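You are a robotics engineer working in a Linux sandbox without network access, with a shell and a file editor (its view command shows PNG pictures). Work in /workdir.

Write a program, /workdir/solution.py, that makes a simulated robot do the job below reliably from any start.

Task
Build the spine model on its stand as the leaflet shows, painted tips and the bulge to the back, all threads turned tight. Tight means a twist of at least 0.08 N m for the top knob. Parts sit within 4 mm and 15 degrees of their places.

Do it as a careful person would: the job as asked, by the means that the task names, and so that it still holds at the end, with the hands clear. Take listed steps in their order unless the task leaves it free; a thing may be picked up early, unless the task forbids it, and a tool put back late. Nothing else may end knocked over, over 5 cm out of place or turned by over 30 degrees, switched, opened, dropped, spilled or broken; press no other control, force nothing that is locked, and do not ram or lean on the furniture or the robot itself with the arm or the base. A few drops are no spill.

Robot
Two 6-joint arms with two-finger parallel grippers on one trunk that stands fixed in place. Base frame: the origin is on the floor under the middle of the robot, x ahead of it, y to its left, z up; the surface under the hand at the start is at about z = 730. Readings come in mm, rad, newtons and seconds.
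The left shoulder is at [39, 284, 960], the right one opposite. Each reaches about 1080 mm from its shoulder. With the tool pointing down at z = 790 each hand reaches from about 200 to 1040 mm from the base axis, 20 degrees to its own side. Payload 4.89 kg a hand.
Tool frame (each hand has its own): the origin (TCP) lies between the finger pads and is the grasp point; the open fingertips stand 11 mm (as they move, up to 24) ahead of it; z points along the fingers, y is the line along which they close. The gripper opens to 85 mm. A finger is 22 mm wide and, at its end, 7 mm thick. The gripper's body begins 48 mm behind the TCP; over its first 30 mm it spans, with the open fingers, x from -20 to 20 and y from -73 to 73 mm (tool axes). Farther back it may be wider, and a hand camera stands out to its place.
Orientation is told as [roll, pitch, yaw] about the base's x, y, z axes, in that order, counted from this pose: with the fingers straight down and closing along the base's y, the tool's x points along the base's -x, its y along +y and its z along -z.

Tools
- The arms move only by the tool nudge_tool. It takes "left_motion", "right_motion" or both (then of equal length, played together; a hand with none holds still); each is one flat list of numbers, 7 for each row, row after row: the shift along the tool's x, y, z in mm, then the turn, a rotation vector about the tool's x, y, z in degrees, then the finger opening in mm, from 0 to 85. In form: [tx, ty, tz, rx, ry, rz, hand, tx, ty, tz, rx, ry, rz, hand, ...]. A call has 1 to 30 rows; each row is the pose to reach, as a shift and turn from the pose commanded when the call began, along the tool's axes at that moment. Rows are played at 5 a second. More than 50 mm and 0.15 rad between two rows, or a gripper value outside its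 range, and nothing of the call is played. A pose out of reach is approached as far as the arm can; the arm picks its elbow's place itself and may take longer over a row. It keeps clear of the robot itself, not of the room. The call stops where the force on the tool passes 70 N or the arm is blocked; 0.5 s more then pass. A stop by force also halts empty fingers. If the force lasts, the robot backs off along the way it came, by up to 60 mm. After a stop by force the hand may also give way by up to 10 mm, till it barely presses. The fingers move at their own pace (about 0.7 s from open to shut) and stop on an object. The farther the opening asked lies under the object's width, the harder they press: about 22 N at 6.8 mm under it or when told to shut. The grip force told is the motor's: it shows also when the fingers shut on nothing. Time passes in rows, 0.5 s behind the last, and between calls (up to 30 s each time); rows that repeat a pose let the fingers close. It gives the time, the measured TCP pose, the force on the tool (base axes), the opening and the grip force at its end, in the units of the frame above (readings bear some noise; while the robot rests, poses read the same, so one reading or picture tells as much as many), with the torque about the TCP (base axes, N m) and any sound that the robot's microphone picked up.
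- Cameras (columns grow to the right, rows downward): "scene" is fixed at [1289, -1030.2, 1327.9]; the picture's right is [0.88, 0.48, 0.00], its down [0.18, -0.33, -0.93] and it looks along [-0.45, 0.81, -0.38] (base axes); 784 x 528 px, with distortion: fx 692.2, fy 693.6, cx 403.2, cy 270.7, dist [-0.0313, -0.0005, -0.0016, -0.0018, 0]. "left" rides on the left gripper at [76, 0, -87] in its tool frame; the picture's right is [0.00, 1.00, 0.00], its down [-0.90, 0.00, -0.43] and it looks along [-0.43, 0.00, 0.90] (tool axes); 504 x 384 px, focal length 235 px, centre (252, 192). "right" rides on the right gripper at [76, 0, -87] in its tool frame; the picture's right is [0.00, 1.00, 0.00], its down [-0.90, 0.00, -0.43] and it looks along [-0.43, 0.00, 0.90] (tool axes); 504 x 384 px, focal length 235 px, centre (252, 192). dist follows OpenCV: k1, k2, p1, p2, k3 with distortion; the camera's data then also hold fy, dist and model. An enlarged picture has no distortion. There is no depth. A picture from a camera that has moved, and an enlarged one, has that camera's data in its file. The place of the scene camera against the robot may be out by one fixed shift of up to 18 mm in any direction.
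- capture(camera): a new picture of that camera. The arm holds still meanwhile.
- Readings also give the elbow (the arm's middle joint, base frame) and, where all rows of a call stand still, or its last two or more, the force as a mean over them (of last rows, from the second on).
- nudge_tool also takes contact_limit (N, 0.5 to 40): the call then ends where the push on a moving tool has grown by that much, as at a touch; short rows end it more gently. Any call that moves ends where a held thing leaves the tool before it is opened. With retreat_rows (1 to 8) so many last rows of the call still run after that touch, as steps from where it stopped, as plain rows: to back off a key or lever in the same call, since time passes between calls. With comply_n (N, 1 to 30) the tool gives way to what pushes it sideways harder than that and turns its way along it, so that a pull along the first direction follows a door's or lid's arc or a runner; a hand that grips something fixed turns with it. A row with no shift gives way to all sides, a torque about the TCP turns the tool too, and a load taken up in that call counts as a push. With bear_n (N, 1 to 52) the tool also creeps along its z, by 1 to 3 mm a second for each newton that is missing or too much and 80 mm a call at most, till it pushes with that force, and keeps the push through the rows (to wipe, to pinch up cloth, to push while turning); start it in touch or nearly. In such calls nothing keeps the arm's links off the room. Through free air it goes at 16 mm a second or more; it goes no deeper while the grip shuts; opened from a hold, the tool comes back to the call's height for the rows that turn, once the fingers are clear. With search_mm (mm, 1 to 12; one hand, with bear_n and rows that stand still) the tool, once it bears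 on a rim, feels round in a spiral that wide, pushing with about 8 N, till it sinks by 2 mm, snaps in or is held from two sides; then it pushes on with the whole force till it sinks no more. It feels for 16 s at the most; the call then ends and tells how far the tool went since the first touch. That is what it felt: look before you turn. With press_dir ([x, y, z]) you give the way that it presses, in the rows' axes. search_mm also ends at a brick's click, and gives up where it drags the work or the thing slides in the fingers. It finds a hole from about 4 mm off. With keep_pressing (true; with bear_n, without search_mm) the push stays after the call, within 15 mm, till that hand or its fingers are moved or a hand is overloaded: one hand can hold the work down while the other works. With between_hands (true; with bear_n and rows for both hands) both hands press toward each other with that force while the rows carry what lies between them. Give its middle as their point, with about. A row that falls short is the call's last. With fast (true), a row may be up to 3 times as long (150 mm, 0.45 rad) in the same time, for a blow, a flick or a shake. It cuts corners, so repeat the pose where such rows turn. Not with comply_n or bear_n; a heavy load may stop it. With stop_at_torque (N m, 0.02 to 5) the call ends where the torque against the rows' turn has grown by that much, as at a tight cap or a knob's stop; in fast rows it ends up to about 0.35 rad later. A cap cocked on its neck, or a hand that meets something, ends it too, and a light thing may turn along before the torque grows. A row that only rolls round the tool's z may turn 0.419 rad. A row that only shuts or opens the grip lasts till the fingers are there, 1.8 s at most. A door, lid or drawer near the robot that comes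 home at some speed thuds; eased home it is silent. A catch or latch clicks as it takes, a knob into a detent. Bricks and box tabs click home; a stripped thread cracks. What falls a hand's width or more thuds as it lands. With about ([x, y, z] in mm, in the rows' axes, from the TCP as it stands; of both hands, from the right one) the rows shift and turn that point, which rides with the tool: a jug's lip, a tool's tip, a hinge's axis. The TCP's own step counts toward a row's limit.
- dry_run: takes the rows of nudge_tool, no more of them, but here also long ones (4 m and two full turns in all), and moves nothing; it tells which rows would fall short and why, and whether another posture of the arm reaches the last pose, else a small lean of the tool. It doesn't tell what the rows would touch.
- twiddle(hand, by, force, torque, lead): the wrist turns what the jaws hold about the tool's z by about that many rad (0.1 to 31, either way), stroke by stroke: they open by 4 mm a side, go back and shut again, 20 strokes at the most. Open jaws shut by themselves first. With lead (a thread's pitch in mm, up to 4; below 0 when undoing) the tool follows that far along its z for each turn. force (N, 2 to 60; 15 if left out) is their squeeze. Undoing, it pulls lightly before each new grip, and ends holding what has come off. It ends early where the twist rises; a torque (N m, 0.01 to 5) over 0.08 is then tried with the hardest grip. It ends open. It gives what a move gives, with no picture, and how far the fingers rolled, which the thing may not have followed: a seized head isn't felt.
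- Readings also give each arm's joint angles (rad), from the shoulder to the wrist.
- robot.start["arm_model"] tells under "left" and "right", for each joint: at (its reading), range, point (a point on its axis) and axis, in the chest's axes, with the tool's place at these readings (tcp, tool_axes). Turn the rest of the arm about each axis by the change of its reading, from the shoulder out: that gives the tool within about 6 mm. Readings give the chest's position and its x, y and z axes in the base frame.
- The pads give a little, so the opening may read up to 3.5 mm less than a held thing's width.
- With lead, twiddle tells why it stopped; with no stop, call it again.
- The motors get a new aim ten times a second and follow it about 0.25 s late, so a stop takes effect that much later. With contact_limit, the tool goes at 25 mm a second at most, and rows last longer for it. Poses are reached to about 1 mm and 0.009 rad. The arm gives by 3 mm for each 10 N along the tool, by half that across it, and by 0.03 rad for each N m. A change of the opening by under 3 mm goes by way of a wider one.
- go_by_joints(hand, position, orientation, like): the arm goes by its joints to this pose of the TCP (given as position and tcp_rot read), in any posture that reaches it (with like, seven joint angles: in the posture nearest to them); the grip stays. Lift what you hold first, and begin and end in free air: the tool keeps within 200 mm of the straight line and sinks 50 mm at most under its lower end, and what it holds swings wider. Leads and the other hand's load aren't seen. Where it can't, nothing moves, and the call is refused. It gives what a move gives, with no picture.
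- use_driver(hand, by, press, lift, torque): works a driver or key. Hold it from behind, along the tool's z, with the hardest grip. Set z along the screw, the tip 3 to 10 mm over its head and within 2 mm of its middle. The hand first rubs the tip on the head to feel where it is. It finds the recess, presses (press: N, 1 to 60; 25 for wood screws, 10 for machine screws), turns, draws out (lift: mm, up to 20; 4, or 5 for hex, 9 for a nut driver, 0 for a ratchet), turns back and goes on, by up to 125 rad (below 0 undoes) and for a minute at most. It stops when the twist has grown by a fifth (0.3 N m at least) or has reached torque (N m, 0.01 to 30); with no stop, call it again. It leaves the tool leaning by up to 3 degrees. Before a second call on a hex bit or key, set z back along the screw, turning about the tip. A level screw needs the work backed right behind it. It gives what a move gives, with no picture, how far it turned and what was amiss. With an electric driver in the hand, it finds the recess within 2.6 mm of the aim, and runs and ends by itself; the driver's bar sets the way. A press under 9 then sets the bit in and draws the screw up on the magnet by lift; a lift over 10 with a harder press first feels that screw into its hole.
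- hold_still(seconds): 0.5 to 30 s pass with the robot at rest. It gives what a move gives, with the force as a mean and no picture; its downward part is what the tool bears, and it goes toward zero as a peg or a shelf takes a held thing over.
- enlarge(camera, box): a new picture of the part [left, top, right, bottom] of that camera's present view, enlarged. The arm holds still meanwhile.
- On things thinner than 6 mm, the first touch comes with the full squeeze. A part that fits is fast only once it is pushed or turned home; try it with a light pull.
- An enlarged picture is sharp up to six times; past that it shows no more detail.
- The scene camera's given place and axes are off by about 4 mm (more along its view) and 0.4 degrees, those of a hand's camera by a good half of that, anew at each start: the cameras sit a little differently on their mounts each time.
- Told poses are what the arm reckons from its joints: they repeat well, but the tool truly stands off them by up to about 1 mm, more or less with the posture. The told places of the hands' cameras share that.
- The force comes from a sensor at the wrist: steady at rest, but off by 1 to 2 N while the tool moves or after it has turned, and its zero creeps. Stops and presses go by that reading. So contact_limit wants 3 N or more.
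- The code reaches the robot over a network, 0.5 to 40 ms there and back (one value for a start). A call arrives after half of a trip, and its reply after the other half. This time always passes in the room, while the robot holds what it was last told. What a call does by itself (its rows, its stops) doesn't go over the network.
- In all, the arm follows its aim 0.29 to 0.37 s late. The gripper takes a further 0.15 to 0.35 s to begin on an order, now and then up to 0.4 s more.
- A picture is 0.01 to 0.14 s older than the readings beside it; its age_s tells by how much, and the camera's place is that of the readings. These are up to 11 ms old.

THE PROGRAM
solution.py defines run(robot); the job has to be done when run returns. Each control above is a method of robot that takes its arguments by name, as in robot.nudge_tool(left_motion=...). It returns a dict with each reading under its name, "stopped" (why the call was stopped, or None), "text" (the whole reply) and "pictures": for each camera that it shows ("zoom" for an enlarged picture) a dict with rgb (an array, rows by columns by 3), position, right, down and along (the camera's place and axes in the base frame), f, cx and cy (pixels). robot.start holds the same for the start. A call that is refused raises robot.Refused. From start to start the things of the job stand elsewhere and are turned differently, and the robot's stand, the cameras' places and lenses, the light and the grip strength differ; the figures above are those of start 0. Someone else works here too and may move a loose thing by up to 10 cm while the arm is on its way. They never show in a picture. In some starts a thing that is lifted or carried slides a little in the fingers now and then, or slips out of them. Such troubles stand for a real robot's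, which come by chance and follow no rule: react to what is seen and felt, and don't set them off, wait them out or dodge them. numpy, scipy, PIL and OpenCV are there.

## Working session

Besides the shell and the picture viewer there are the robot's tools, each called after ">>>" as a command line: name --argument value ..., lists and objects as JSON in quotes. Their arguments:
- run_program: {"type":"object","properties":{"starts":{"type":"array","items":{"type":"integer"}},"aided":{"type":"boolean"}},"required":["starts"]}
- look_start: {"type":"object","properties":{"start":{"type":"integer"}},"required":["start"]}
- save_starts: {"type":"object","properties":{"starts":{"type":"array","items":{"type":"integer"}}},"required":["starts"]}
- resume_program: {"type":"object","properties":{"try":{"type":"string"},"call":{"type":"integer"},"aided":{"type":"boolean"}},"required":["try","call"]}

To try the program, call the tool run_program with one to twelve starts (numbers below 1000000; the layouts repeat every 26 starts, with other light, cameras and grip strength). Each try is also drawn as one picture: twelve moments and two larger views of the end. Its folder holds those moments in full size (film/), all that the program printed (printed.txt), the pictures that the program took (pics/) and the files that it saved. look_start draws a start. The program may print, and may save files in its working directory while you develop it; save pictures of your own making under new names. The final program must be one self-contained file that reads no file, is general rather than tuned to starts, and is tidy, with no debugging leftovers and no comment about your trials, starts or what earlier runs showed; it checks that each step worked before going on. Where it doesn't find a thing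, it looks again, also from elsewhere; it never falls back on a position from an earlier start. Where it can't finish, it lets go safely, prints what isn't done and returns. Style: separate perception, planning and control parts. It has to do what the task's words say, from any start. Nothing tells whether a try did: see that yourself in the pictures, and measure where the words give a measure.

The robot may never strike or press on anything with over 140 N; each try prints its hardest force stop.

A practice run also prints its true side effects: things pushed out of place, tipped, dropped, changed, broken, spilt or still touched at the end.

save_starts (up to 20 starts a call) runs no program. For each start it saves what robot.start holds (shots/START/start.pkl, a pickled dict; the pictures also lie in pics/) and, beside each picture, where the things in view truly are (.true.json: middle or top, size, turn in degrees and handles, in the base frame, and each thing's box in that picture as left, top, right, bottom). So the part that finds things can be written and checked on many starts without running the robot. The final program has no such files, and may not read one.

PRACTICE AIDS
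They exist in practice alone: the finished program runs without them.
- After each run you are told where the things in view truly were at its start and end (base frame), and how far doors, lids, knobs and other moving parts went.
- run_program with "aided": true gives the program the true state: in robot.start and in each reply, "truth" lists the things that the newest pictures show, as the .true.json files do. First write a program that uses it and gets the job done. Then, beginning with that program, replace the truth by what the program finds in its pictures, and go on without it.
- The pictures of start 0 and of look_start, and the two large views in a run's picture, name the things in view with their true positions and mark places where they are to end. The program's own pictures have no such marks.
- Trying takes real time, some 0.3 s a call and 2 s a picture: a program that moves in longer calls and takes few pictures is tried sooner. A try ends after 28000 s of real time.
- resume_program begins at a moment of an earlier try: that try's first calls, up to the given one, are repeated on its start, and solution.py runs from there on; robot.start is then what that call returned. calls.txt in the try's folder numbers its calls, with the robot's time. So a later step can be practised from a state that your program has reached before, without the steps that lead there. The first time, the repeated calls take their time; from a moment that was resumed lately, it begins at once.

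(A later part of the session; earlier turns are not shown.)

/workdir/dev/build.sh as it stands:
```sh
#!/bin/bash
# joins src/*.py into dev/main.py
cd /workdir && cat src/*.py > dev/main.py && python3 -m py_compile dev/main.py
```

```bash
cd /workdir && sed -n 301,600p src/c_planning.py
```

```text
    @property
    def opening(self):
        return self.width + 14

    @property
    def awkwardness(self):
        return 3 * abs(self.lean) + 6 * self.by_tip + (0 if self.kind is KNOB else 3 * abs(np.sin(2 * self.turn)))

    @property
    def hold(self):
        """The tool's frame in the part's: pads just clear of the table and centred on the part's side.

        On a part that stands on its front, they also stay clear of any arms and of the face they point to.
        """
        kind = self.kind
        clearance = 2.0 if self.quarters != UPRIGHT else 3.5 if kind is KNOB else 1.0
        lean, toward = abs(self.lean) + 1e-6, 1 if self.lean >= 0 else -1
        if self.quarters == ON_FRONT and self.lean:
            corner = min(-8.0, kind.height / 2 - 2 - 2 * PAD_HALF_WIDTH * np.cos(lean))
        else:
            rise = kind.height / 2 - clearance
            behind = rise * np.tan(lean)
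            corner = (behind - min(rise / np.tan(lean), 2 * PAD_HALF_WIDTH / np.cos(lean) - behind)) / 2
        resting = kind.resting(self.quarters)
        place = point_in(resting, TIP_AT[0] + 4)[0] if self.by_tip else 0.0
        lowest_corner = frame(place, yaw=self.turn) @ tool_frame([toward * corner, 0, clearance, 0, self.lean])
        return inverse(resting) @ lowest_corner @ frame(-toward * PAD_HALF_WIDTH, 0, -pad_tip(self.width))

    def backed_off(self, tools, by=HOVER):
        """Where the open hand comes from and goes to."""
        return tools @ frame(z=-by) if self.quarters == ON_FRONT else raised(tools, by)

    def spheres(self, loaded=False):
        """The gripper about to take the part, or with the part in it."""
        if not loaded:
            return gripper_spheres(self.opening)
        load = np.insert(apply(inverse(self.hold), part_points(self.kind, 14)), 3, 3.0, 1)
        return np.concatenate([gripper_spheres(self.width), load])


def fitting_grips(kind, hand, scene):
    """The grips in which a hand can put an upright part on the stand."""
    if kind is KNOB:
        stroke = plan_stroke(hand, scene)
        return [] if stroke is None else [Grip(kind, turn * 30 * DEG, stroke.lean) for turn in range(12)]
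    if not can_thread(hand, scene):
        return []
    return [Grip(kind, turn * np.pi, THREADING_LEAN) for turn in range(kind.symmetry)]


def righting_grips(kind, quarters):
    """The grips in which a fallen part can be set down a quarter turn nearer to upright."""
    lean = 45 * DEG if quarters == ON_FRONT else -45 * DEG
    return [Grip(kind, 0.0, lean, ON_FRONT), Grip(kind, np.pi, -lean, ON_FRONT)]


def onward_grips(kind, quarters, hand, scene):
    return fitting_grips(kind, hand, scene) if quarters == UPRIGHT else righting_grips(kind, quarters)


def shifting_grips(part):
    """The grips in which a part can be moved across the table; none meets a bulge or a vertebra's arms."""
    kind = part.kind
    if part.quarters == ON_FRONT:
        by_faces = [Grip(kind, turn * DEG, 0.0, ON_FRONT) for turn in (90, 270) if kind is KNOB]
        return righting_grips(kind, ON_FRONT) + righting_grips(kind, UPSIDE_DOWN) + by_faces
    turns = (-15, 0, 15) if kind.is_vertebra else (-30, 0, 30) if kind is PINK_DISC else range(0, 180, 30)
    grips = [Grip(kind, (turn + half) * DEG, lean * DEG, part.quarters)
             for lean in (0, 15, -15, 30, -30, 40, -40, 48) for turn in turns for half in (0, 180)]
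    if not kind.is_vertebra:
        return grips
    by_tip = [Grip(kind, turn, 0.0, part.quarters, by_tip=True) for turn in (0.0, np.pi)]
    return [grip for grip in grips if grip.hold[0, 2] > -np.sin(32 * DEG)] + by_tip


def stretching_grips(part):
    """Finely graded grips for a small part at the end of an arm's reach."""
    if part.kind.is_vertebra or part.quarters == ON_FRONT:
        return []
    return [Grip(part.kind, turn * DEG, lean * DEG, part.quarters) for lean in (24, 36, 42, 48) for turn in range(0, 360, 4)]


def threading_pose(stand, kind, depth):
    return stand @ on_bar(kind, depth) @ Grip(kind, 0.0, THREADING_LEAN).hold


def withdrawn(tool):
    """Where the open hand draws back to, off a part on the stand."""
    return tool @ frame(z=-45)


def slack_at_stand(hand, scene, tools, tool_spheres):
    """For each tool frame: the arm's reach to spare, or -1 where it is not free. The gripper may be at the stand."""
    free = Space(hand, scene.obstacles(with_stand=False), tool_spheres).is_free(tools, 8)
    free &= Space(hand, scene.obstacles(), tool_spheres[:0]).is_free(tools, 8)
    return np.where(free, posture(hand, tools).slack, -1)


def can_thread(hand, scene):
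    """Whether a hand can follow the next part all the way down the bar."""
    depths = np.linspace(-ABOVE_STUD, seat_depth(scene.stacked), 12)
    tools = [threading_pose(scene.stand, scene.wanted, depth) for depth in depths]
    spheres = Grip(scene.wanted, 0.0, THREADING_LEAN).spheres()
    return slack_at_stand(hand, scene, np.array(tools + [withdrawn(tools[-1])]), spheres).min() > 8


@dataclass
class Stroke:
    """How a hand swings about the stud to turn the knob clockwise."""
    lean: float
    heading: float          # at which it begins
    sweep: float

    def tool(self, stud, depth, turned=0.0):
        return frame(*stud) @ frame(z=-depth, yaw=self.heading - turned) @ Grip(KNOB, 0.0, self.lean).hold


def plan_stroke(hand, scene):
    """The most upright stroke that is long enough and well within a hand's reach, or None."""
    headings = np.arange(180, -180, -10) * DEG
    for sweep, lean in itertools.product((150, 90, 60), np.arange(0, 41, 10) * DEG):
        tools = Stroke(lean, 0.0, 0.0).tool(point_in(scene.stand), -ABOVE_STUD, -headings)
        slack = slack_at_stand(hand, scene, tools, gripper_spheres(WIDE_OPEN))
        least = np.min([np.roll(slack, -ahead) for ahead in range(sweep // 10 + 1)], 0)
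        if least.max() > 20:
            merit = np.where(least > 20, np.minimum(least, 60) - 5 * np.abs(headings - sweep * DEG / 2), -np.inf)
            return Stroke(lean, headings[merit.argmax()], sweep * DEG)
    return None


# ---- Looking, taking and setting down ----------------------------------------------------------------

VIEW_POINT = np.array([50.0, 0.0, 100.0])       # in the tool's frame: where the camera sees past the fingers
NOMINAL_EYE = np.array([76.0, 0.0, -87.0])
LEEWAYS = (0.0, 3.0, 7.0, 12.0, 20.0)


def plan_look(hand, scene, point, near, back_off=0.0):
    """A free tool frame, as like `near` as may be, from which the camera looks steeply down on a point."""
    heading, lean, farther = np.array(list(itertools.product(
        np.arange(0, 360, 15) * DEG, np.arange(-10, 50, 10) * DEG, (0, 60, 140)))).T
    seen_at = VIEW_POINT + np.outer(farther + back_off, unit(VIEW_POINT - NOMINAL_EYE))
    tools = frame(*point, heading, -lean) @ FINGERS_DOWN @ frame(*-seen_at.T)
    obstacles = scene.obstacles()
    space = Space(hand, obstacles, gripper_spheres(WIDE_OPEN))
    sight_lines = point + unit(apply(tools, [NOMINAL_EYE]) - point) * np.arange(85, 180 + back_off, 15)[:, None]
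    hidden = (obstacles.query(sight_lines, distance_upper_bound=30)[0] < 30).any(1)
    turn = np.abs(space.stances(tools)[:, 3] - space.stances(near[None])[0, 3])
    cost = turn + 4 * np.abs(lean) + farther / 50 + 8 * hidden
    free = space.is_free(tools, TRAVEL_MARGIN)
    return tools[free][cost[free].argmin()] if free.any() else None


def places_to_search(scene, first):
    """Points all over the table, those nearest to a given one first."""
    grid = np.mgrid[-675:676:150, -675:676:150, 0:1].reshape(3, -1).T + [*scene.stand[:2, 3], TABLE_Z]
    return sorted(grid[scene.inside_table(grid) > -20], key=lambda point: np.linalg.norm(point - first))


@dataclass
class Pick:
    hand: str
    part: Part
    grip: Grip
    leeway: float = 0.0
    spot: np.ndarray = None     # where to set the part down; None if it goes straight on the stand

    @property
    def tool(self):
        return self.part.pose @ self.grip.hold


def possible_picks(scene, part, hand, grips, leeway=0.0, without=()):
    obstacles = scene.obstacles(without=(part, *without))
    return [Pick(hand, part, grip, leeway) for grip in grips if not scene.has_failed(part.pose @ grip.hold)
            and Space(hand, obstacles, grip.spheres(), leeway).can_come_to(part.pose[None], grip)[0]]


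def updated_pick(scene, pick, part):
    """The same pick of a part that has been seen anew; None if it is no longer possible."""
    alike = part.pose @ frame(yaw=np.arange(part.kind.symmetry) * 2 * np.pi / part.kind.symmetry)
    part.pose = min(alike, key=lambda pose: np.linalg.norm(turn_between(pose, pick.part.pose)))
    if part.quarters != pick.part.quarters or (part.leans and not pick.part.leans):
        return None
    return replace(pick, part=part) if possible_picks(scene, part, pick.hand, [pick.grip], pick.leeway + 2) else None


def plan_spot(scene, pick, quarters, away_from=None):
    """A free pose on the table where a pick's hand can set its part down to rest in a given way, or None.

    There it lies ready for an onward grip; or, given points to be away from, just well away from those.
    """
    kind, obstacles = pick.part.kind, scene.obstacles(without=(pick.part,))
    grid = np.mgrid[-400:401:25, -400:401:25, 0:1].reshape(3, -1).T + [*scene.stand[:2, 3], TABLE_Z + 8]
    inside, room = scene.inside_table(grid), obstacles.query(grid)[0] - (48 if kind.is_vertebra else 24)
    cost = np.linalg.norm(grid - pick.part.centre, axis=1) / 4 - 3 * np.minimum(room, 50) - np.minimum(inside, 160)
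    usable = np.flatnonzero((inside > 70) & (room > 10))
    if away_from is None:
        onward = [(hand, grip) for hand in HANDS for grip in onward_grips(kind, quarters, hand, scene)]
    else:
        onward = [(pick.hand, pick.grip)]
        usable = usable[[all(np.linalg.norm(place - point) > 150 for point in away_from) for place in grid[usable]]]
    resting = kind.resting(quarters)
    resting = frame(x=-Part(kind, resting).centre[0]) @ resting
    for some in np.array_split(usable[np.argsort(cost[usable])], max(1, len(usable) // 12)):
        poses = frame(grid[some, :1], grid[some, 1:2], TABLE_Z, np.arange(0, 360, 20) * DEG).reshape(-1, 4, 4) @ resting
        poses = poses[is_roomy(obstacles, pick.hand, pick.grip, poses)]
        poses = poses[np.any([np.zeros(len(poses))] + [is_roomy(obstacles, *option, poses) for option in onward], 0)]
        if len(poses):
            turn = np.abs(posture(pick.hand, poses @ pick.grip.hold).heading - posture(pick.hand, pick.tool[None]).heading)
            return poses[np.argmin(turn + 2 * np.abs(wrap(yaw_of(poses) - yaw_of(scene.stand))))]
    return None


def is_roomy(obstacles, hand, grip, poses):
    """For each pose of a part: whether a hand can grip it there with room and reach to spare."""
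    spheres = grip.spheres()
    spheres[spheres[:, 3] >= 10, 3] += 6
    return Space(hand, obstacles, spheres).can_come_to(poses, grip) & (posture(hand, poses @ grip.hold).slack > 15)


def first_with_spot(scene, picks, quarters_back=0, away_from=None):
    """The easiest of some picks for which there is a spot to set the part down, or None."""
    for pick in sorted(picks, key=lambda option: effort(option) + option.grip.awkwardness)[:8]:
        pick.spot = plan_spot(scene, pick, pick.part.quarters - quarters_back, away_from)
        if pick.spot is not None:
            return pick
    return None


def shifting_picks(scene, parts, leeway, without=()):
    grips = {part: shifting_grips(part) + (stretching_grips(part) if leeway else []) for part in parts}
    return [pick for hand in HANDS for part in parts for pick in possible_picks(scene, part, hand, grips[part], leeway, without)]


def plan_onward(scene, parts, leeway):
    """How one of some like parts can be taken to the stand, or else be righted or moved to a better spot."""
    kind, quarters = parts[0].kind, parts[0].quarters
    picks = [pick for hand in HANDS for grips in [onward_grips(kind, quarters, hand, scene)]
             for part in parts if not part.leans for pick in possible_picks(scene, part, hand, grips, leeway)]
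    if picks and quarters == UPRIGHT:
        return min(picks, key=lambda pick: effort(pick) + abs(wrap(yaw_of(pick.tool) - yaw_of(scene.stand))))
    return first_with_spot(scene, picks, 1) or first_with_spot(scene, shifting_picks(scene, parts, leeway))


def blockers(scene, part, leeway):
    """The fewest neighbours that have to go before a part can be gripped; none if that would not help."""
    near = sorted((other for other in scene.loose if other is not part and distance(other.pose, part.pose) < 200),
                  key=lambda other: -distance(other.pose, part.pose))
    if not shifting_picks(scene, [part], leeway, without=near):
        return []
    for other in list(near):
        if shifting_picks(scene, [part], leeway, without=[each for each in near if each is not other]):
            near.remove(other)
    return near


def plan_clearing(scene, parts, leeway):
    """How a neighbour that keeps the hands from one of some parts can be moved away."""
    options = (first_with_spot(scene, shifting_picks(scene, [other], leeway), away_from=[part.centre, other.centre])
               for part in parts for other in blockers(scene, part, leeway))
    return next(filter(None, options), None)


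def plan_pick(scene):
    """The next pick on the way to putting the wanted part on the stand. None if there is no way."""
    parts = scene.candidates()
    options = (plan(scene, parts, leeway) for leeway in LEEWAYS for plan in (plan_onward, plan_clearing) if parts)
    return next(filter(None, options), None)


def effort(pick):
    """Grows as the arm nears the end of its reach, and as the hand turns round."""
    arm = posture(pick.hand, pick.tool[None])
    return max(0.0, 1 - arm.slack[0] / 40) + 0.2 * abs(arm.heading[0])
```

```bash
cd /workdir && cat src/d_control.py
```

```text
# ======================================================================================================
# Control
# ======================================================================================================

ROWS_PER_CALL = 30
PICTURE_SIZE = np.array([504, 384])
PAD_BOXES = {-1: [100, 215, 200, 315], 1: [304, 215, 404, 315]}
SQUEEZE = 10.0              # how far under a part's width the fingers are told to close


class Setback(Exception):
    """A step did not go as planned; it may be tried again."""


class Slipped(Setback):
    """The held part has left the fingers."""


def camera_of(data):
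    return frame_of(np.array([data["right"], data["down"], data["along"]], float).T, data["position"])


class Arm:
    """One arm with its gripper and camera."""

    def __init__(self, robot, hand):
        self.robot, self.hand, self.reading = robot, hand, robot.start
        self.aim = self.pose        # the pose last commanded, which rows are counted from
        self.opening = min(self.width, WIDE_OPEN)
        self.is_holding = False
        self.lens = self.shoot()
        self.mount = inverse(self.pose) @ camera_of(self.lens)
        self.camera_error = np.eye(4)

    @property
    def pose(self):
        turn = Rotation.from_euler("xyz", self.reading[f"{self.hand}_tcp_rot"]).as_matrix()
        return frame_of(turn, self.reading[f"{self.hand}_position"]) @ FINGERS_DOWN

    @property
    def force(self):
        return np.array(self.reading[f"{self.hand}_force"], float)

    @property
    def twist(self):
        """The torque on the tool about the vertical."""
        return float(self.reading[f"{self.hand}_moment"][2])

    @property
    def width(self):
        return float(self.reading[f"{self.hand}_gripper_width"])

    # ---- Pictures

    def shoot(self, box=None):
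        if box is None:
            return self.robot.capture(camera=self.hand)["pictures"][self.hand]
        return self.robot.enlarge(camera=self.hand, box=[int(edge) for edge in box])["pictures"]["zoom"]

    def picture(self, data):
        return Picture(data, camera_of(data) @ self.camera_error)

    def close_up(self, point, radius):
        view = Picture(self.lens, self.pose @ self.mount)
        pixels = view.project(point + radius * np.concatenate([view.camera[:3, :3].T, -view.camera[:3, :3].T]))
        box = [*np.clip(pixels.min(0), 0, PICTURE_SIZE - 40), *np.clip(pixels.max(0), 40, PICTURE_SIZE)]
        return self.picture(self.shoot(box))

    def pad_pictures(self):
        shots = [(side, self.shoot(box)) for side, box in PAD_BOXES.items()]
        return [(side, Picture(data, inverse(self.pose) @ camera_of(data))) for side, data in shots]

    def calibrate(self, pad_pictures):
        self.camera_error = inverse(self.mount) @ mount_correction(pad_pictures) @ self.mount

    # ---- Motion

    def play(self, tools, **options):
        """Goes through tool frames, one a row. Tells whether it got to the end without a stop."""
        for first in range(0, len(tools), ROWS_PER_CALL):
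            some, rows = list(tools[first:first + ROWS_PER_CALL]), []
            for tool in some:
                rows += [*point_in(inverse(self.aim) @ tool), *turn_between(self.aim, tool) / DEG, self.opening]
            self.reading = self.robot.nudge_tool(**{f"{self.hand}_motion": [float(value) for value in rows]}, **options)
            stop = self.reading["stopped"]
            if not stop:
                self.aim = some[-1]
            elif "on the row's line" in stop:
                passed = [blend(a, b, share) for a, b in zip([self.aim] + some, some) for share in np.linspace(0, 1, 9)]
                self.aim = min(passed, key=self.miss)
            else:
                self.aim = self.pose
            if self.is_holding and self.width < self.opening + 2:
                self.is_holding = False
                raise Slipped(f"a part slipped out of the {self.hand} hand")
            if stop:
                return False
        return True

    def miss(self, tool):
        """How far the tool stands off a frame; a degree counts as a mm."""
        return distance(self.pose, tool) + np.linalg.norm(turn_between(self.pose, tool)) / DEG

    def glide(self, goal, step=15.0, **options):
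        count = max(distance(self.aim, goal) / step, np.linalg.norm(turn_between(self.aim, goal)) / 0.12, 1)
        count = int(np.ceil(count))
        return self.play([blend(self.aim, goal, (row + 1) / count) for row in range(count)], **options)

    def take_stock(self, trust=1.0):
        """In free air the tool is about where it was told to be, which stops errors in the aim from adding up."""
        self.aim = frame_of(blend(self.aim, self.pose, 0.3)[:3, :3], point_in(blend(self.aim, self.pose, trust)))

    def travel(self, stances):
        """Moves through free air by straight steps in stance."""
        step = 30.0 if self.is_holding else 40.0
        for a, b in zip(stances, stances[1:]):
            count = int(max(np.linalg.norm(b[:3] - a[:3]) / step, np.linalg.norm(b[3:] - a[3:]) / 0.115)) + 1
            shares = np.r_[np.arange(0.5, count), count] / count
            if not self.play(tool_frame(a + shares[:, None] * (b - a))) or self.miss(self.aim) > 15:
                self.aim = self.pose
                raise Setback(f"the {self.hand} arm was held up on its way")
            self.take_stock()

    def settle(self, goal):
        """Goes a short way through free air, which tells more exactly where the tool is."""
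        self.glide(goal, 10.0)
        self.take_stock(0.5)

    # ---- The fingers

    def set_fingers(self, opening):
        self.opening, self.is_holding = opening, False
        self.play([self.aim])

    def close_on(self, width, squeeze=SQUEEZE):
        """Tells whether the fingers met something of that width."""
        self.set_fingers(max(width - squeeze, 0.0))
        return abs(self.width - width) < 3.5

    def gauge_at(self, tool, clear):
        """Lets go, feels how wide the thing is at another frame close by, and grips it as before."""
        former, widths = (self.aim, self.opening), []
        for goal, opening in ((tool, SQUEEZE), former):
            self.set_fingers(clear)
            self.glide(goal, 3.0)
            self.set_fingers(opening)
            widths.append(self.width)
        return widths[0]


class Slide:
    """A part on its way down the bar."""

    def __init__(self, arm, stand, grip, in_hand):
        self.arm, self.stand, self.grip, self.in_hand = arm, stand, grip, in_hand
        self.shift = np.zeros(2)    # found by feel: to the stand's back and to its left

    def tool(self, depth):
        return threading_pose(self.stand @ frame(*self.shift), self.grip.kind, depth) @ self.in_hand

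    @property
    def depth(self):
        depths = np.arange(-ABOVE_STUD - 10, seat_depth(0) + 20, 5.0)
        return float(np.interp(-self.arm.pose[2, 3], [-self.tool(depth)[2, 3] for depth in depths], depths))

    def move(self, depth, step, **options):
        start = self.depth
        depths = np.linspace(start, depth, int(abs(depth - start) / step) + 2)[1:]
        return self.arm.play([self.tool(each) for each in depths], **options)

    def coax(self, depth, step, push):
        """Goes to a depth in gentle pushes, giving way to the bar, while they gain. Tells whether it got there."""
        while True:
            start = self.depth
            self.move(start + np.clip(depth - start, -60, 60), step, contact_limit=push)
            sideways = (self.arm.force @ self.stand[:3, :3])[:2]
            self.shift += np.sign(sideways) * np.clip(0.25 * (np.abs(sideways) - 1.5), 0, 1.2)
            left = abs(depth - self.depth)
            if left < 2.5 or left > abs(depth - start) - 1:
                return left < 2.5

    def enter(self):
        """Feels the slot over the stud and then over the bar's wider end. Tells whether it went on."""
        untried = [[2.0, -2.0, 4.0, -4.0, 6.0, -6.0], [2.0, -2.0, 3.5, -3.5]]
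        self.arm.settle(self.tool(-9))
        while not self.coax(STUD_LENGTH + 7, 1.0, 4):
            axis = int(self.depth > STUD_LENGTH / 2)
            self.move(self.depth - 5, 3.0)
            if not untried[axis]:
                return False
            self.shift[axis] = untried[axis].pop(0)
            self.arm.glide(self.tool(self.depth), 4.0)
        return True

    def lower(self, seat):
        """Follows the bar. Tells whether the part came to rest at the depth of its seat."""
        if self.depth < seat - 8 and not self.coax(seat - 6, 4.0, 10):
            return False
        for _ in range(2):
            if not self.move(seat + 6, 0.7, contact_limit=4) and abs(self.depth - seat) < 3:
                return True
        return False

    def feel_for(self, seat):
        """Lets a part on the bar find its seat by itself, and feels for it there. Tells whether it sits."""
        for depth in (STUD_LENGTH, seat):
            if depth == seat or self.depth < depth:
                self.arm.set_fingers(self.grip.opening)
                is_there = self.coax(depth - 1.5, 4.0, 6) and self.arm.close_on(self.grip.width)
        return is_there and self.lower(seat)

    def leave(self):
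        """Draws the part up off the stud. Tells whether it came."""
        return self.coax(-ABOVE_STUD, 4.0, 8)


class Screwing:
    """The knob on its way down the stud."""
    LOOSE = KNOB.width + 10
    SQUEEZE = 6.5               # this grip slips before the thread could strip
    STOP_TWIST, FINAL_TWIST, TIGHT_TWIST = 0.2, 0.25, 0.16
    LEAST_TURNS, MOST_TURNS = 3, 14

    def __init__(self, arm, stroke, stud):
        self.arm, self.stroke, self.stud = arm, stroke, stud
        self.first_depth, self.turns = STUD_LENGTH / 2, 0.0

    def tool(self, depth, turned=0.0):
        return self.stroke.tool(self.stud, depth, turned)

    def following(self, turned):
        """The tool's frame so far into a stroke, as deep as the knob has come by then."""
        depth = self.first_depth + THREAD_PITCH * (self.turns + turned / (2 * np.pi))
        return self.tool(np.minimum(depth, STUD_LENGTH - 0.5), turned)

    @property
    def turned(self):
        return wrap(self.stroke.heading - yaw_of(self.arm.aim))

    @property
    def offset(self):
        """From the stud's tip to the underside of the held knob."""
        return point_in(self.arm.pose) - point_in(self.tool(0.0))

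    def enter(self):
        """Feels the knob's hole onto the stud. Tells whether it is on; if not, the hand is back above it."""
        arm = self.arm
        arm.settle(self.tool(-7))
        if not arm.glide(self.tool(10), 0.6, contact_limit=3):
            if self.offset[2] > -4.5:
                arm.play([arm.aim] * 5, bear_n=5, search_mm=5, press_dir=[float(-axis) for axis in arm.aim[2, :3]])
                arm.aim = arm.pose
            if 3.5 < -self.offset[2] < 9:
                self.first_depth = -self.offset[2]
                self.stud = self.stud + self.offset * [0.4, 0.4, 0]
                return True
        return not arm.glide(raised(arm.aim, ABOVE_STUD - self.offset[2]), 2.0, contact_limit=8)

    def let_go(self):
        """Opens the fingers, learning from how they pushed where the stud is. Gives the twist they held against."""
        force, twist = self.arm.force, self.arm.twist
        self.arm.set_fingers(self.LOOSE)
        self.stud = self.stud + np.clip((force - self.arm.force) * [0.06, 0.06, 0], -0.3, 0.3)
        return twist - self.arm.twist

    def take_hold(self):
        """Swings the open hand back and grips the knob. Gives the twist that was read before the grip."""
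        arm = self.arm
        arm.play(self.following(np.linspace(self.turned, 0, int(abs(self.turned) / 0.13) + 2)[1:]))
        arm.take_stock(0.7)
        arm.settle(self.following(0.0))
        unloaded = arm.twist
        if not arm.close_on(KNOB.width, self.SQUEEZE):
            raise Slipped("the knob is not on the stud")
        return unloaded

    def run_down(self):
        """Turns the knob stroke by stroke. Tells whether it ended tight, after as many turns as it should."""
        stroke = np.linspace(0, self.stroke.sweep, round(self.stroke.sweep / (6 * DEG)) + 1)[1:]
        hard_strokes = 0
        while self.turns < self.MOST_TURNS and hard_strokes < 12:
            self.take_hold()
            self.arm.play(self.following(stroke), stop_at_torque=self.STOP_TWIST)
            self.let_go()
            self.turns += self.turned / (2 * np.pi)
            if self.turned < 30 * DEG:
                hard_strokes += 1
                if self.tighten() >= self.TIGHT_TWIST and self.turns >= self.LEAST_TURNS:
                    return True
        return False

    def tighten(self):
        """Turns on in small steps till the knob resists firmly, and lets go. Gives the twist it held against."""
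        unloaded = self.take_hold()
        for turned in np.arange(1, 25) * DEG:
            self.arm.play([self.following(turned)])
            if self.arm.twist - unloaded >= self.FINAL_TWIST:
                break
        self.turns += self.turned / (2 * np.pi)
        return self.let_go()

    def leave(self):
        self.arm.set_fingers(self.LOOSE)
        self.arm.settle(self.tool(-ABOVE_STUD, self.turned))
```

```bash
cd /workdir && cat src/e_task.py; cat dev/harness.py
```

```text
# ======================================================================================================
# The job
# ======================================================================================================

STATIONS = ((400, 200, -5), (600, 130, 0), (770, 170, 15), (750, 400, 10))  # x, y to the hand's side, lean in degrees
TILES = ([20, 0, 290, 206], [214, 0, 484, 206])
ATTEMPTS = 24       # for each step of the leaflet
SURVEYS = 4


class DeadEnd(Exception):
    """Trying again would not help."""


class Builder:
    def __init__(self, robot):
        self.robot = robot
        self.arms = {hand: Arm(robot, hand) for hand in HANDS}
        self.scene = Scene()
        self.surveys = 0
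        self.stand_for = {}     # the stand as each hand has measured it
        self.doubts = []        # places where things are not as the scene has them
        self.held = None        # the pick whose part is in a hand
        self.in_hand = None     # how far the tool stands off its planned hold on that part
        self.screwing = None    # set while the knob is on the stud

    # ---- Moving about

    def fly(self, arm, tool):
        """Goes straight to a frame; for use above everything on the table."""
        arm.travel(stance_of(np.array([arm.aim, tool])))

    def go(self, arm, tool):
        """Goes to a frame by a free route, with the other arm parked."""
        for other in self.arms.values():
            if other is not arm:
                self.park(other)
        spheres = self.held.grip.spheres(loaded=True) if arm.is_holding else gripper_spheres(arm.opening)
        route = Space(arm.hand, self.scene.obstacles(), spheres).route(
            arm.aim, tool, lambda points: self.scene.inside_table(points) > (50 if arm.is_holding else -150))
        if route is None:
            raise Setback(f"the {arm.hand} arm has no free way")
        arm.travel(route)

    def park(self, arm):
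        if arm.miss(parked(arm.hand)) > 15:
            self.go(arm, parked(arm.hand))

    # ---- Looking

    def scan(self, arm, nearer):
        """Pictures from above one side of the table: triples of full ones from places close by, and enlarged ones."""
        triples, tiles, pads = [], [], []
        for x, y, lean in STATIONS:
            triples.append([])
            for back, out in ((40, 0), (0, 40), (0, 0)):
                self.fly(arm, tool_frame([x - back - nearer, SIDE[arm.hand] * (y + out - nearer), SURVEY_Z, 0, lean * DEG]))
                triples[-1].append(arm.shoot())
            tiles += [arm.shoot(box) for box in TILES]
            pads += arm.pad_pictures()
        self.fly(arm, parked(arm.hand))
        arm.calibrate(pads)
        return [[arm.picture(data) for data in triple] for triple in triples], [arm.picture(data) for data in tiles]

    def survey(self):
        """Looks over the whole table with both hands, each time from other places, and draws up the scene."""
        scene = self.scene
        if self.surveys == SURVEYS:
            raise DeadEnd("the stand cannot be made out")
        for arm in self.arms.values():
            if scene.stand is not None:
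                self.park(arm)
            self.fly(arm, raised(arm.aim, SURVEY_Z - arm.aim[2, 3]))
            self.fly(arm, parked(arm.hand))
            arm.set_fingers(WIDE_OPEN)
        scans = [self.scan(arm, 20 * self.surveys) for arm in self.arms.values()]
        triples, tiles = (left + right for left, right in zip(*scans))
        self.surveys += 1
        self.stand_for = {}
        scene.stand = find_stand([triple[-1] for triple in triples], tiles)
        if scene.stand is None:
            raise Setback("the stand was not found")
        points = np.concatenate([edge_points(view, neighbours) for *neighbours, view in triples])
        scene.table, scene.loose, scene.failed_grips = table_outline(points), [], []
        for part in best_sightings(tiles, scene.stand):
            scene.note(part)
        scene.map_clutter(points)
        if self.surveys == 1 and len(scene.loose) < len(LEAFLET):
            self.search(lambda: len(scene.loose) >= len(LEAFLET), point_in(scene.stand))
            scene.map_clutter(points)

    def measure_stand(self, arm):
        """Finds the stud from close by, with the hand held as it will be for threading."""
        stand, pictures = self.scene.stand, []
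        views = stand @ tool_frame([[0, 0, 48, turn * DEG, THREADING_LEAN] for turn in range(-60, 61, 10)])
        views = views[Space(arm.hand, self.scene.obstacles(), gripper_spheres(WIDE_OPEN)).is_free(views)]
        if len(views) < 3:
            raise Setback("the stud cannot be seen from enough sides")
        for view in views[[0, len(views) // 2, -1]]:
            self.go(arm, view)
            arm.set_fingers(WIDE_OPEN)
            pictures.append(arm.close_up(point_in(stand, z=-12), 28))
        measured = fit_stud(pictures, stand)
        if measured is None:
            self.survey()
            measured = self.scene.stand
            if distance(measured, stand) > 6:
                raise Setback("the stand has been moved")
        self.stand_for[arm.hand] = measured

    def view(self, arm, point, near, back_off):
        """Brings a hand's camera over a point. Tells whether it could."""
        view = plan_look(arm.hand, self.scene, point, near, back_off)
        if view is not None:
            self.go(arm, view)
            arm.set_fingers(WIDE_OPEN)
        return view is not None

    def look_for(self, kind, arm, point, near, radius, back_off=0.0):
        """Notes the parts that lie around a point, and gives them. None if the hand cannot see there.

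        Parts of the given kind are also found where they stand on end or lean on something.
        """
        stand = self.scene.stand
        if not self.view(arm, point, near, back_off):
            return None
        picture = arm.close_up(point, radius)
        parts = find_parts(picture, stand)
        if not any(part.kind is kind for part in parts):
            parts += find_on_end(picture, kind, stand)
        if len(slots_of(picture, kind, stand)) > sum(part.kind is kind for part in parts):
            aside = max(60 * arm.aim[:3, 1] * [[1], [-1]], key=lambda shift: np.linalg.norm(point + shift - point_in(stand)))
            if self.view(arm, point + aside, arm.aim, back_off):
                leaning = find_leaning([picture, arm.close_up(point, radius)], kind, stand)
                parts += [part for part in leaning if all(distance(part.pose, other.pose) > 15 for other in parts)]
        return [self.scene.note(part) for part in parts]

    def look_around(self, point):
        for arm in sorted(self.arms.values(), key=lambda each: np.linalg.norm(point_in(each.aim) - point)):
            with contextlib.suppress(Setback):
                if self.look_for(self.scene.wanted, arm, np.append(point[:2], TABLE_Z), arm.aim, 150, 170) is not None:
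                    return

    def search(self, is_found, first):
        for point in places_to_search(self.scene, first):
            if is_found():
                return
            self.look_around(point)

    def inspect(self, pick):
        """A pick made exact by a close look at its part; None if it has to be planned anew."""
        part = pick.part
        seen = self.look_for(part.kind, self.arms[pick.hand], part.centre, pick.tool, 62)
        if seen is None:
            raise Setback(f"there is no place to see the {part.kind.name} from")
        self.scene.forget(part)
        for other in reversed(seen):
            if other.kind is part.kind and distance(other.pose, part.pose) < 20:
                return updated_pick(self.scene, pick, other)
        self.doubts.append(part.centre)
        return None

    # ---- Handling parts

    def is_upside_down(self, pick):
        """Tells this of a part that has just been gripped: of a vertebra by its label, of the knob by its boss."""
        arm, part = self.arms[pick.hand], pick.part
        if part.kind is KNOB and KNOB in self.scene.fallen:
            return abs(arm.gauge_at(raised(pick.tool, 9.5), pick.grip.opening) - BOSS_WIDTH) < 3
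        return part.kind.is_vertebra and label_is_inverted(arm.close_up(point_in(part.pose, -12, 0, 12), 25), part)

    def take(self, pick):
        arm, grip, part = self.arms[pick.hand], pick.grip, pick.part
        arm.opening = grip.opening
        self.go(arm, grip.backed_off(pick.tool))
        arm.settle(grip.backed_off(pick.tool, HOVER - 10))
        fault = None
        if not arm.glide(pick.tool, 3.0, contact_limit=5) and arm.miss(pick.tool) > 2.5:
            fault = f"the fingers met something on their way to the {part.kind.name}"
        elif not arm.close_on(grip.width):
            fault = f"the fingers did not close on the {part.kind.name}"
        elif pick.spot is None and self.is_upside_down(pick):
            fault = f"the {part.kind.name} lies upside down"
            self.scene.overturned.add(part.kind)
        self.scene.forget(part)
        if fault:
            arm.set_fingers(grip.opening)
            arm.settle(grip.backed_off(pick.tool))
            self.doubts.append(part.centre)
            raise Setback(fault)
        self.held, arm.is_holding = pick, True
        self.in_hand = frame(*point_in(inverse(pick.tool) @ arm.pose) * [1, 0, 1])
        arm.settle(raised(pick.tool, HOVER + 5))

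    def fetch(self, pick):
        """Takes a part, unless a close look shows that the pick has to be planned anew. Tells whether it did."""
        try:
            if pick.spot is None and pick.hand not in self.stand_for:
                self.measure_stand(self.arms[pick.hand])
            pick = self.inspect(pick)
            if pick is not None:
                self.take(pick)
            return pick is not None
        except Setback:
            self.scene.failed_grips.append(pick.tool)
            raise

    def set_down(self, spot, insist=False):
        """Lowers the held part till it touches, and lets go; if something is in the way, only when insisting."""
        arm, grip = self.arms[self.held.hand], self.held.grip
        part, tool = Part(grip.kind, spot), spot @ grip.hold
        self.go(arm, raised(tool, HOVER))
        arm.settle(raised(tool, HOVER - 10))
        if arm.glide(raised(tool, 4), 3.0, contact_limit=4):
            arm.glide(raised(tool, -2), 0.8, contact_limit=3)
        if arm.pose[2, 3] > tool[2, 3] + 6:
            self.doubts.append(part.centre)
            if not insist:
                arm.settle(raised(tool, HOVER))
                raise Setback(f"something lies where the {grip.kind.name} was to be set down")
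        arm.set_fingers(grip.opening)
        self.held = None
        if part.quarters != UPSIDE_DOWN:
            self.scene.overturned.discard(part.kind)
        self.scene.note(part)
        arm.settle(grip.backed_off(arm.aim))

    def put_aside(self):
        """Sets the held part down on a free spot, or else where it came from."""
        pick = self.held
        spot = plan_spot(self.scene, pick, pick.part.quarters, away_from=self.doubts)
        self.set_down(pick.part.pose if spot is None else spot, insist=True)

    def note_loss(self):
        """Takes in that the part has left the hand, and raises a low hand clear of it."""
        arm, kind = (self.screwing.arm, KNOB) if self.held is None else (self.arms[self.held.hand], self.held.part.kind)
        pick, self.held, self.screwing = self.held, None, None
        self.doubts.append(point_in(arm.pose))
        self.scene.overturned.discard(kind)
        self.scene.fallen.add(kind)
        if pick is not None:
            arm.set_fingers(pick.grip.opening)
            if arm.pose[2, 3] < TABLE_Z + 70:
                arm.settle(pick.grip.backed_off(arm.aim))

    # ---- Building

    def thread(self):
        """Guides the held part over the stud and down the bar, and lets go of it on its seat."""
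        arm, grip, seat = self.arms[self.held.hand], self.held.grip, seat_depth(self.scene.stacked)
        slide = Slide(arm, self.stand_for[arm.hand], grip, self.in_hand)
        self.go(arm, slide.tool(-ABOVE_STUD))
        sits = False
        with contextlib.suppress(Slipped):
            if slide.enter():
                self.stand_for[arm.hand] = slide.stand @ frame(*np.clip(slide.shift / 2, -1, 1))
                sits = slide.lower(seat)
            elif slide.leave():
                del self.stand_for[arm.hand]
                raise Setback(f"the {grip.kind.name} did not go onto the bar")
        sits = sits or slide.feel_for(seat)
        arm.set_fingers(grip.opening)
        arm.settle(withdrawn(arm.aim))
        if not sits:
            raise Slipped(f"the {grip.kind.name} did not reach its seat")
        self.held = None
        self.scene.stack_one()

    def start_knob(self):
        """Sets the held knob on the stud."""
        arm = self.arms[self.held.hand]
        screwing = Screwing(arm, plan_stroke(arm.hand, self.scene), point_in(self.stand_for[arm.hand]))
        self.go(arm, screwing.tool(-ABOVE_STUD))
        with contextlib.suppress(Slipped):
            if not screwing.enter():
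                del self.stand_for[arm.hand]
                raise Setback("the knob did not go onto the stud")
        screwing.let_go()
        self.held, self.screwing = None, screwing

    def tighten_knob(self):
        try:
            is_tight = self.screwing.run_down()
        finally:
            self.screwing.leave()
        if not is_tight:
            raise DeadEnd("the knob is on the stud, but does not come down tight")
        self.scene.stack_one()

    def find_pick(self):
        """Plans the next pick, looking again, and farther afield, while there is none."""
        scene = self.scene
        place = self.doubts[-1] if self.doubts else point_in(scene.stand)
        while self.doubts:
            self.look_around(self.doubts.pop())
        self.search(scene.candidates, place)
        pick = plan_pick(scene)
        if pick is None and self.surveys < SURVEYS:
            self.survey()
            pick = plan_pick(scene)
        if pick is None:
            raise DeadEnd(f"the {scene.wanted.name} " + ("cannot be reached" if scene.candidates() else "is nowhere to be seen"))
        return pick

    def advance(self):
        """Puts the next part on the stand, or brings that a step nearer."""
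        if self.scene.stand is None:
            self.survey()
        if self.screwing is not None:
            self.tighten_knob()
            return
        pick = self.find_pick()
        if not self.fetch(pick):
            return
        if pick.spot is not None:
            self.set_down(pick.spot, insist=pick.part.leans)
        elif pick.part.kind is KNOB:
            self.start_knob()
        else:
            self.thread()

    def attempt(self, action):
        """Frees the hands and does something. Tells whether that went without a setback."""
        try:
            if self.held is not None:
                self.put_aside()
            action()
            return True
        except (Setback, self.robot.Refused) as setback:
            print(f"Setback: {setback}.")
            if isinstance(setback, Slipped):
                self.note_loss()
            return False

    def build(self):
        for step, kind in enumerate(LEAFLET):
            for _ in range(ATTEMPTS):
                self.attempt(self.advance)
                if self.scene.stacked > step:
                    break
            else:
                raise DeadEnd(f"the {kind.name} could not be put on")

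    def stand_clear(self):
        """Leaves both hands empty and parked."""
        for _ in range(3):
            if self.attempt(lambda: [self.park(arm) for arm in self.arms.values()]):
                return


def run(robot):
    builder = Builder(robot)
    try:
        builder.build()
        print("The spine model is built and its knob is tight.")
    except DeadEnd as reason:
        left = ", ".join(kind.name for kind in LEAFLET[builder.scene.stacked:])
        print(f"Not finished: {reason}. Still to do: {left}.")
    builder.stand_clear()
"""dev wrapper: logs the steps of main.Builder and pickles its state after each"""
import sys,pickle,time,traceback; sys.path.insert(0,'/workdir/dev')
import numpy as np, main
from main import *
np.set_printoptions(precision=2,suppress=True,linewidth=170)
class Counting:
    def __init__(s,r): s.r=r;s.start=r.start;s.Refused=r.Refused;s.n=0;s.t=0;s.log=open('log.txt','w')
    def __getattr__(s,k):
        def f(**kw):
            r=getattr(s.r,k)(**kw);s.n+=1;s.t=r.get('t',s.t)
            h=kw.get('hand') or kw.get('camera') or ('left' if 'left_motion' in kw else 'right')
            if k not in('capture','enlarge'): print('      ',s.n,k[:5],h[0],len(kw.get(h+'_motion',[]))//7,{a:b for a,b in kw.items() if 'motion' not in a},*[r.get(h+'_'+q) for q in('position','force','moment','gripper_width')],r.get('stopped') or '',r.get('heard') or '',file=s.log,flush=True)
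            else: print('      ',s.n,k,h[0],file=s.log)
            if r.get('heard'): print('  HEARD',s.n,r['heard'],file=s.log)
            return r
        return f
def brief(a):
    if isinstance(a,Pick): return f'{a.hand} {brief(a.part)} turn {a.grip.turn/DEG:.0f} lean {a.grip.lean/DEG:.0f}'+('' if a.spot is None else ' -> '+brief(a.spot))
    if isinstance(a,Part): return f'{a.kind.name} {brief(a.pose)} {a.score:.2f}'+' LEANS'*a.leans
    if isinstance(a,np.ndarray) and a.shape==(4,4): return f'{a[:3,3].round(1)} {yaw_of(a)/DEG:.0f}'
    if isinstance(a,Arm): return a.hand
    if isinstance(a,Kind): return a.name
    return str(a)[:80]
def by_name(n): return [k for k in LEAFLET if k.name==n][0]
Kind.__reduce__=lambda k:(by_name,(k.name,))
def wrap_all(robot,quiet=('view','go','fly','park','advance','attempt','fetch','scan','look_for','build','find_pick','search')):
    R=Counting(robot)
    def say(*a):
        print('!!',*a,file=R.log,flush=True); print(R.n,*a)
    main.print=say
    def wrap1(name,f):
        def g(self,*a,**k):
            if name in('find_pick','tighten_knob'): pickle.dump((self.scene,self.stand_for,{h:x.camera_error for h,x in self.arms.items()},self.doubts),open(f'state{R.n}.pkl','wb'))
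            if name not in quiet: print(f'[{R.n} t={R.t:.0f}]',name,*map(brief,a),file=R.log,flush=True)
            r=f(self,*a,**k)
            if r is not None and name not in quiet: print('    =>',name,brief(r),*((round(self.depth,1),self.shift) if isinstance(self,Slide) else (round(self.turns,2),self.first_depth,self.stud) if isinstance(self,Screwing) else ()),file=R.log)
            if name=='look_for' and r is not None: print('    saw',[brief(x) for x in r],file=R.log)
            if name=='survey': print('    stand',brief(self.scene.stand),len(self.scene.loose),[(x.mount@x.camera_error@inverse(x.mount))[:3,3] for x in self.arms.values()],file=R.log)
            if name=='measure_stand': print('    ',{h:brief(v) for h,v in self.stand_for.items()},file=R.log)
            return r
        return g
    for name,f in list(vars(Builder).items()):
        if callable(f) and not name.startswith('_'): setattr(Builder,name,wrap1(name,f))
    for c,names in((Slide,('enter','lower','feel_for','leave')),(Screwing,('enter','tighten','run_down'))):
        for name in names: setattr(c,name,wrap1(name,getattr(c,name)))
    return R
def run(robot): main.run(wrap_all(robot))
def restore(robot,path):
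    R=wrap_all(robot);b=Builder(R);b.scene,b.stand_for,err,*d=pickle.load(open('/workdir/runs/'+path,'rb'))
    b.surveys=1;b.scene.__dict__.setdefault('fallen',set())
    if d: b.doubts=d[0]
    else: b.scene.overturned=set();b.scene.failed_grips=[]
    for h,x in b.arms.items(): x.camera_error=err[h]
    return R,b
def finish(b):
    try: b.build();print('built')
    except DeadEnd as e: print('DEAD END',e)
    b.stand_clear()
```

```bash
cd /workdir && bash dev/build.sh && cat > dev/lint.py <<'EOF'
import ast,re,sys,collections
src=open('/workdir/dev/main.py').read()
t=ast.parse(src)
words=collections.Counter(re.findall(r'[A-Za-z_][A-Za-z_0-9]*',re.sub(r'""".*?"""|#[^\n]*','',src,flags=re.S)))
for n in ast.walk(t):
    if isinstance(n,(ast.FunctionDef,ast.ClassDef)) and words[n.name]<2: print('unused def',n.name,n.lineno)
    if isinstance(n,ast.Name) and isinstance(n.ctx,ast.Store) and words[n.id]<2: print('unused name',n.id,n.lineno)
    if isinstance(n,ast.Attribute) and isinstance(n.ctx,ast.Store) and words[n.attr]<2: print('unused attr',n.attr,n.lineno)
    if isinstance(n,(ast.Import,ast.ImportFrom)):
        for a in n.names:
            if words[a.asname or a.name]<2: print('unused import',a.name)
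    if isinstance(n,ast.FunctionDef):
        loads={x.id for x in ast.walk(n) if isinstance(x,ast.Name) and isinstance(x.ctx,ast.Load)}
        for x in ast.walk(n):
            if isinstance(x,ast.Name) and isinstance(x.ctx,ast.Store) and x.id not in loads and x.id!='_': print('unused local',n.name,x.id)
        for a in n.args.args:
            if a.arg not in loads and a.arg!='self': print('unused arg',n.name,a.arg)
L=[(len(l),i+1) for i,l in enumerate(src.splitlines()) if len(l)>120]
print(len(L),sorted(L)[::-1][:50])
EOF
python3 dev/lint.py; ls runs | tail -20; nproc; free -g
```

```text
unused def run 2030
13 [(130, 1003), (129, 1981), (129, 1329), (128, 916), (128, 846), (125, 1811), (125, 1176), (125, 861), (125, 784), (124, 1736), (123, 1306), (123, 705), (122, 970)]
016_start2
017_start2
018_start2
019_start0
019_start1
019_start13
019_start14
019_start3
020_start1
021_start1
022_start1
023_start1
024_start1
025_start11
025_start14
025_start16
025_start19
025_start23
025_start25
026_start25
2
               total        used        free      shared  buff/cache   available
Mem:               3           0           3           0           0           3
Swap:              0           0           0
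```

```bash
cd /workdir && awk 'length>120 {print FILENAME": "FNR": "$0}' src/*.py; cat dev/ed.py
```

```text
src/b_perception.py: 488:         return fit([(picture, outline, 1)], footing, [reach, reach, 0, 4 * reach * DEG], reach / 5, steps=5, rounds=rounds)
src/b_perception.py: 567:     _, labels, stats, centres = cv2.connectedComponentsWithStats(cv2.erode((strengths > 0).astype(np.uint8), disc_kernel(3)))
src/c_planning.py: 50:     balls += [(end + offset * across, 58) for offset in (55, 110)] + [(wrist + offset * link, 58) for offset in (-105, -50, 10)]
src/c_planning.py: 65:     spheres += [[0, y, -66, 21] for y in np.linspace(-52, 52, 7)] + [[0, y, -90, 24] for y in (-40, 40)] + [[0, 0, -100, 38]]
src/c_planning.py: 120:     layers = [np.insert(MAP_CORNER + cell * (np.argwhere((heights > z) & (beside <= z + cell)) + 0.5), 2, TABLE_Z + z + cell, 1)
src/c_planning.py: 174:         points = [self.clutter] + [apply(part.pose, part_points(part.kind)) for part in self.loose if part not in without]
src/c_planning.py: 207:             nearest = self.obstacles.query(centres[:, group], distance_upper_bound=radii[group].max(initial=0) + TRAVEL_MARGIN)[0]
src/c_planning.py: 380:     return [Grip(part.kind, turn * DEG, lean * DEG, part.quarters) for lean in (24, 36, 42, 48) for turn in range(0, 360, 4)]
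src/c_planning.py: 510:             turn = np.abs(posture(pick.hand, poses @ pick.grip.hold).heading - posture(pick.hand, pick.tool[None]).heading)
src/c_planning.py: 533:     return [pick for hand in HANDS for part in parts for pick in possible_picks(scene, part, hand, grips[part], leeway, without)]
src/e_task.py: 59:                 self.fly(arm, tool_frame([x - back - nearer, SIDE[arm.hand] * (y + out - nearer), SURVEY_Z, 0, lean * DEG]))
src/e_task.py: 134:             aside = max(60 * arm.aim[:3, 1] * [[1], [-1]], key=lambda shift: np.linalg.norm(point + shift - point_in(stand)))
src/e_task.py: 304:             raise DeadEnd(f"the {scene.wanted.name} " + ("cannot be reached" if scene.candidates() else "is nowhere to be seen"))
class Ed:
    def __init__(s,p): s.p='/workdir/'+p;s.s=open(s.p).read()
    def __call__(s,a,b):
        assert s.s.count(a)==1,(s.s.count(a),a); s.s=s.s.replace(a,b); s.save()
    def cut(s,a,b,new):
        i=s.s.index(a);j=s.s.index(b,i) if b else len(s.s); s.s=s.s[:i]+new+s.s[j:]; s.save()
    def save(s): open(s.p,'w').write(s.s)
A,B,C,D,T=(Ed('src/'+n+'.py') for n in('a_kit','b_perception','c_planning','d_control','e_task'))
```

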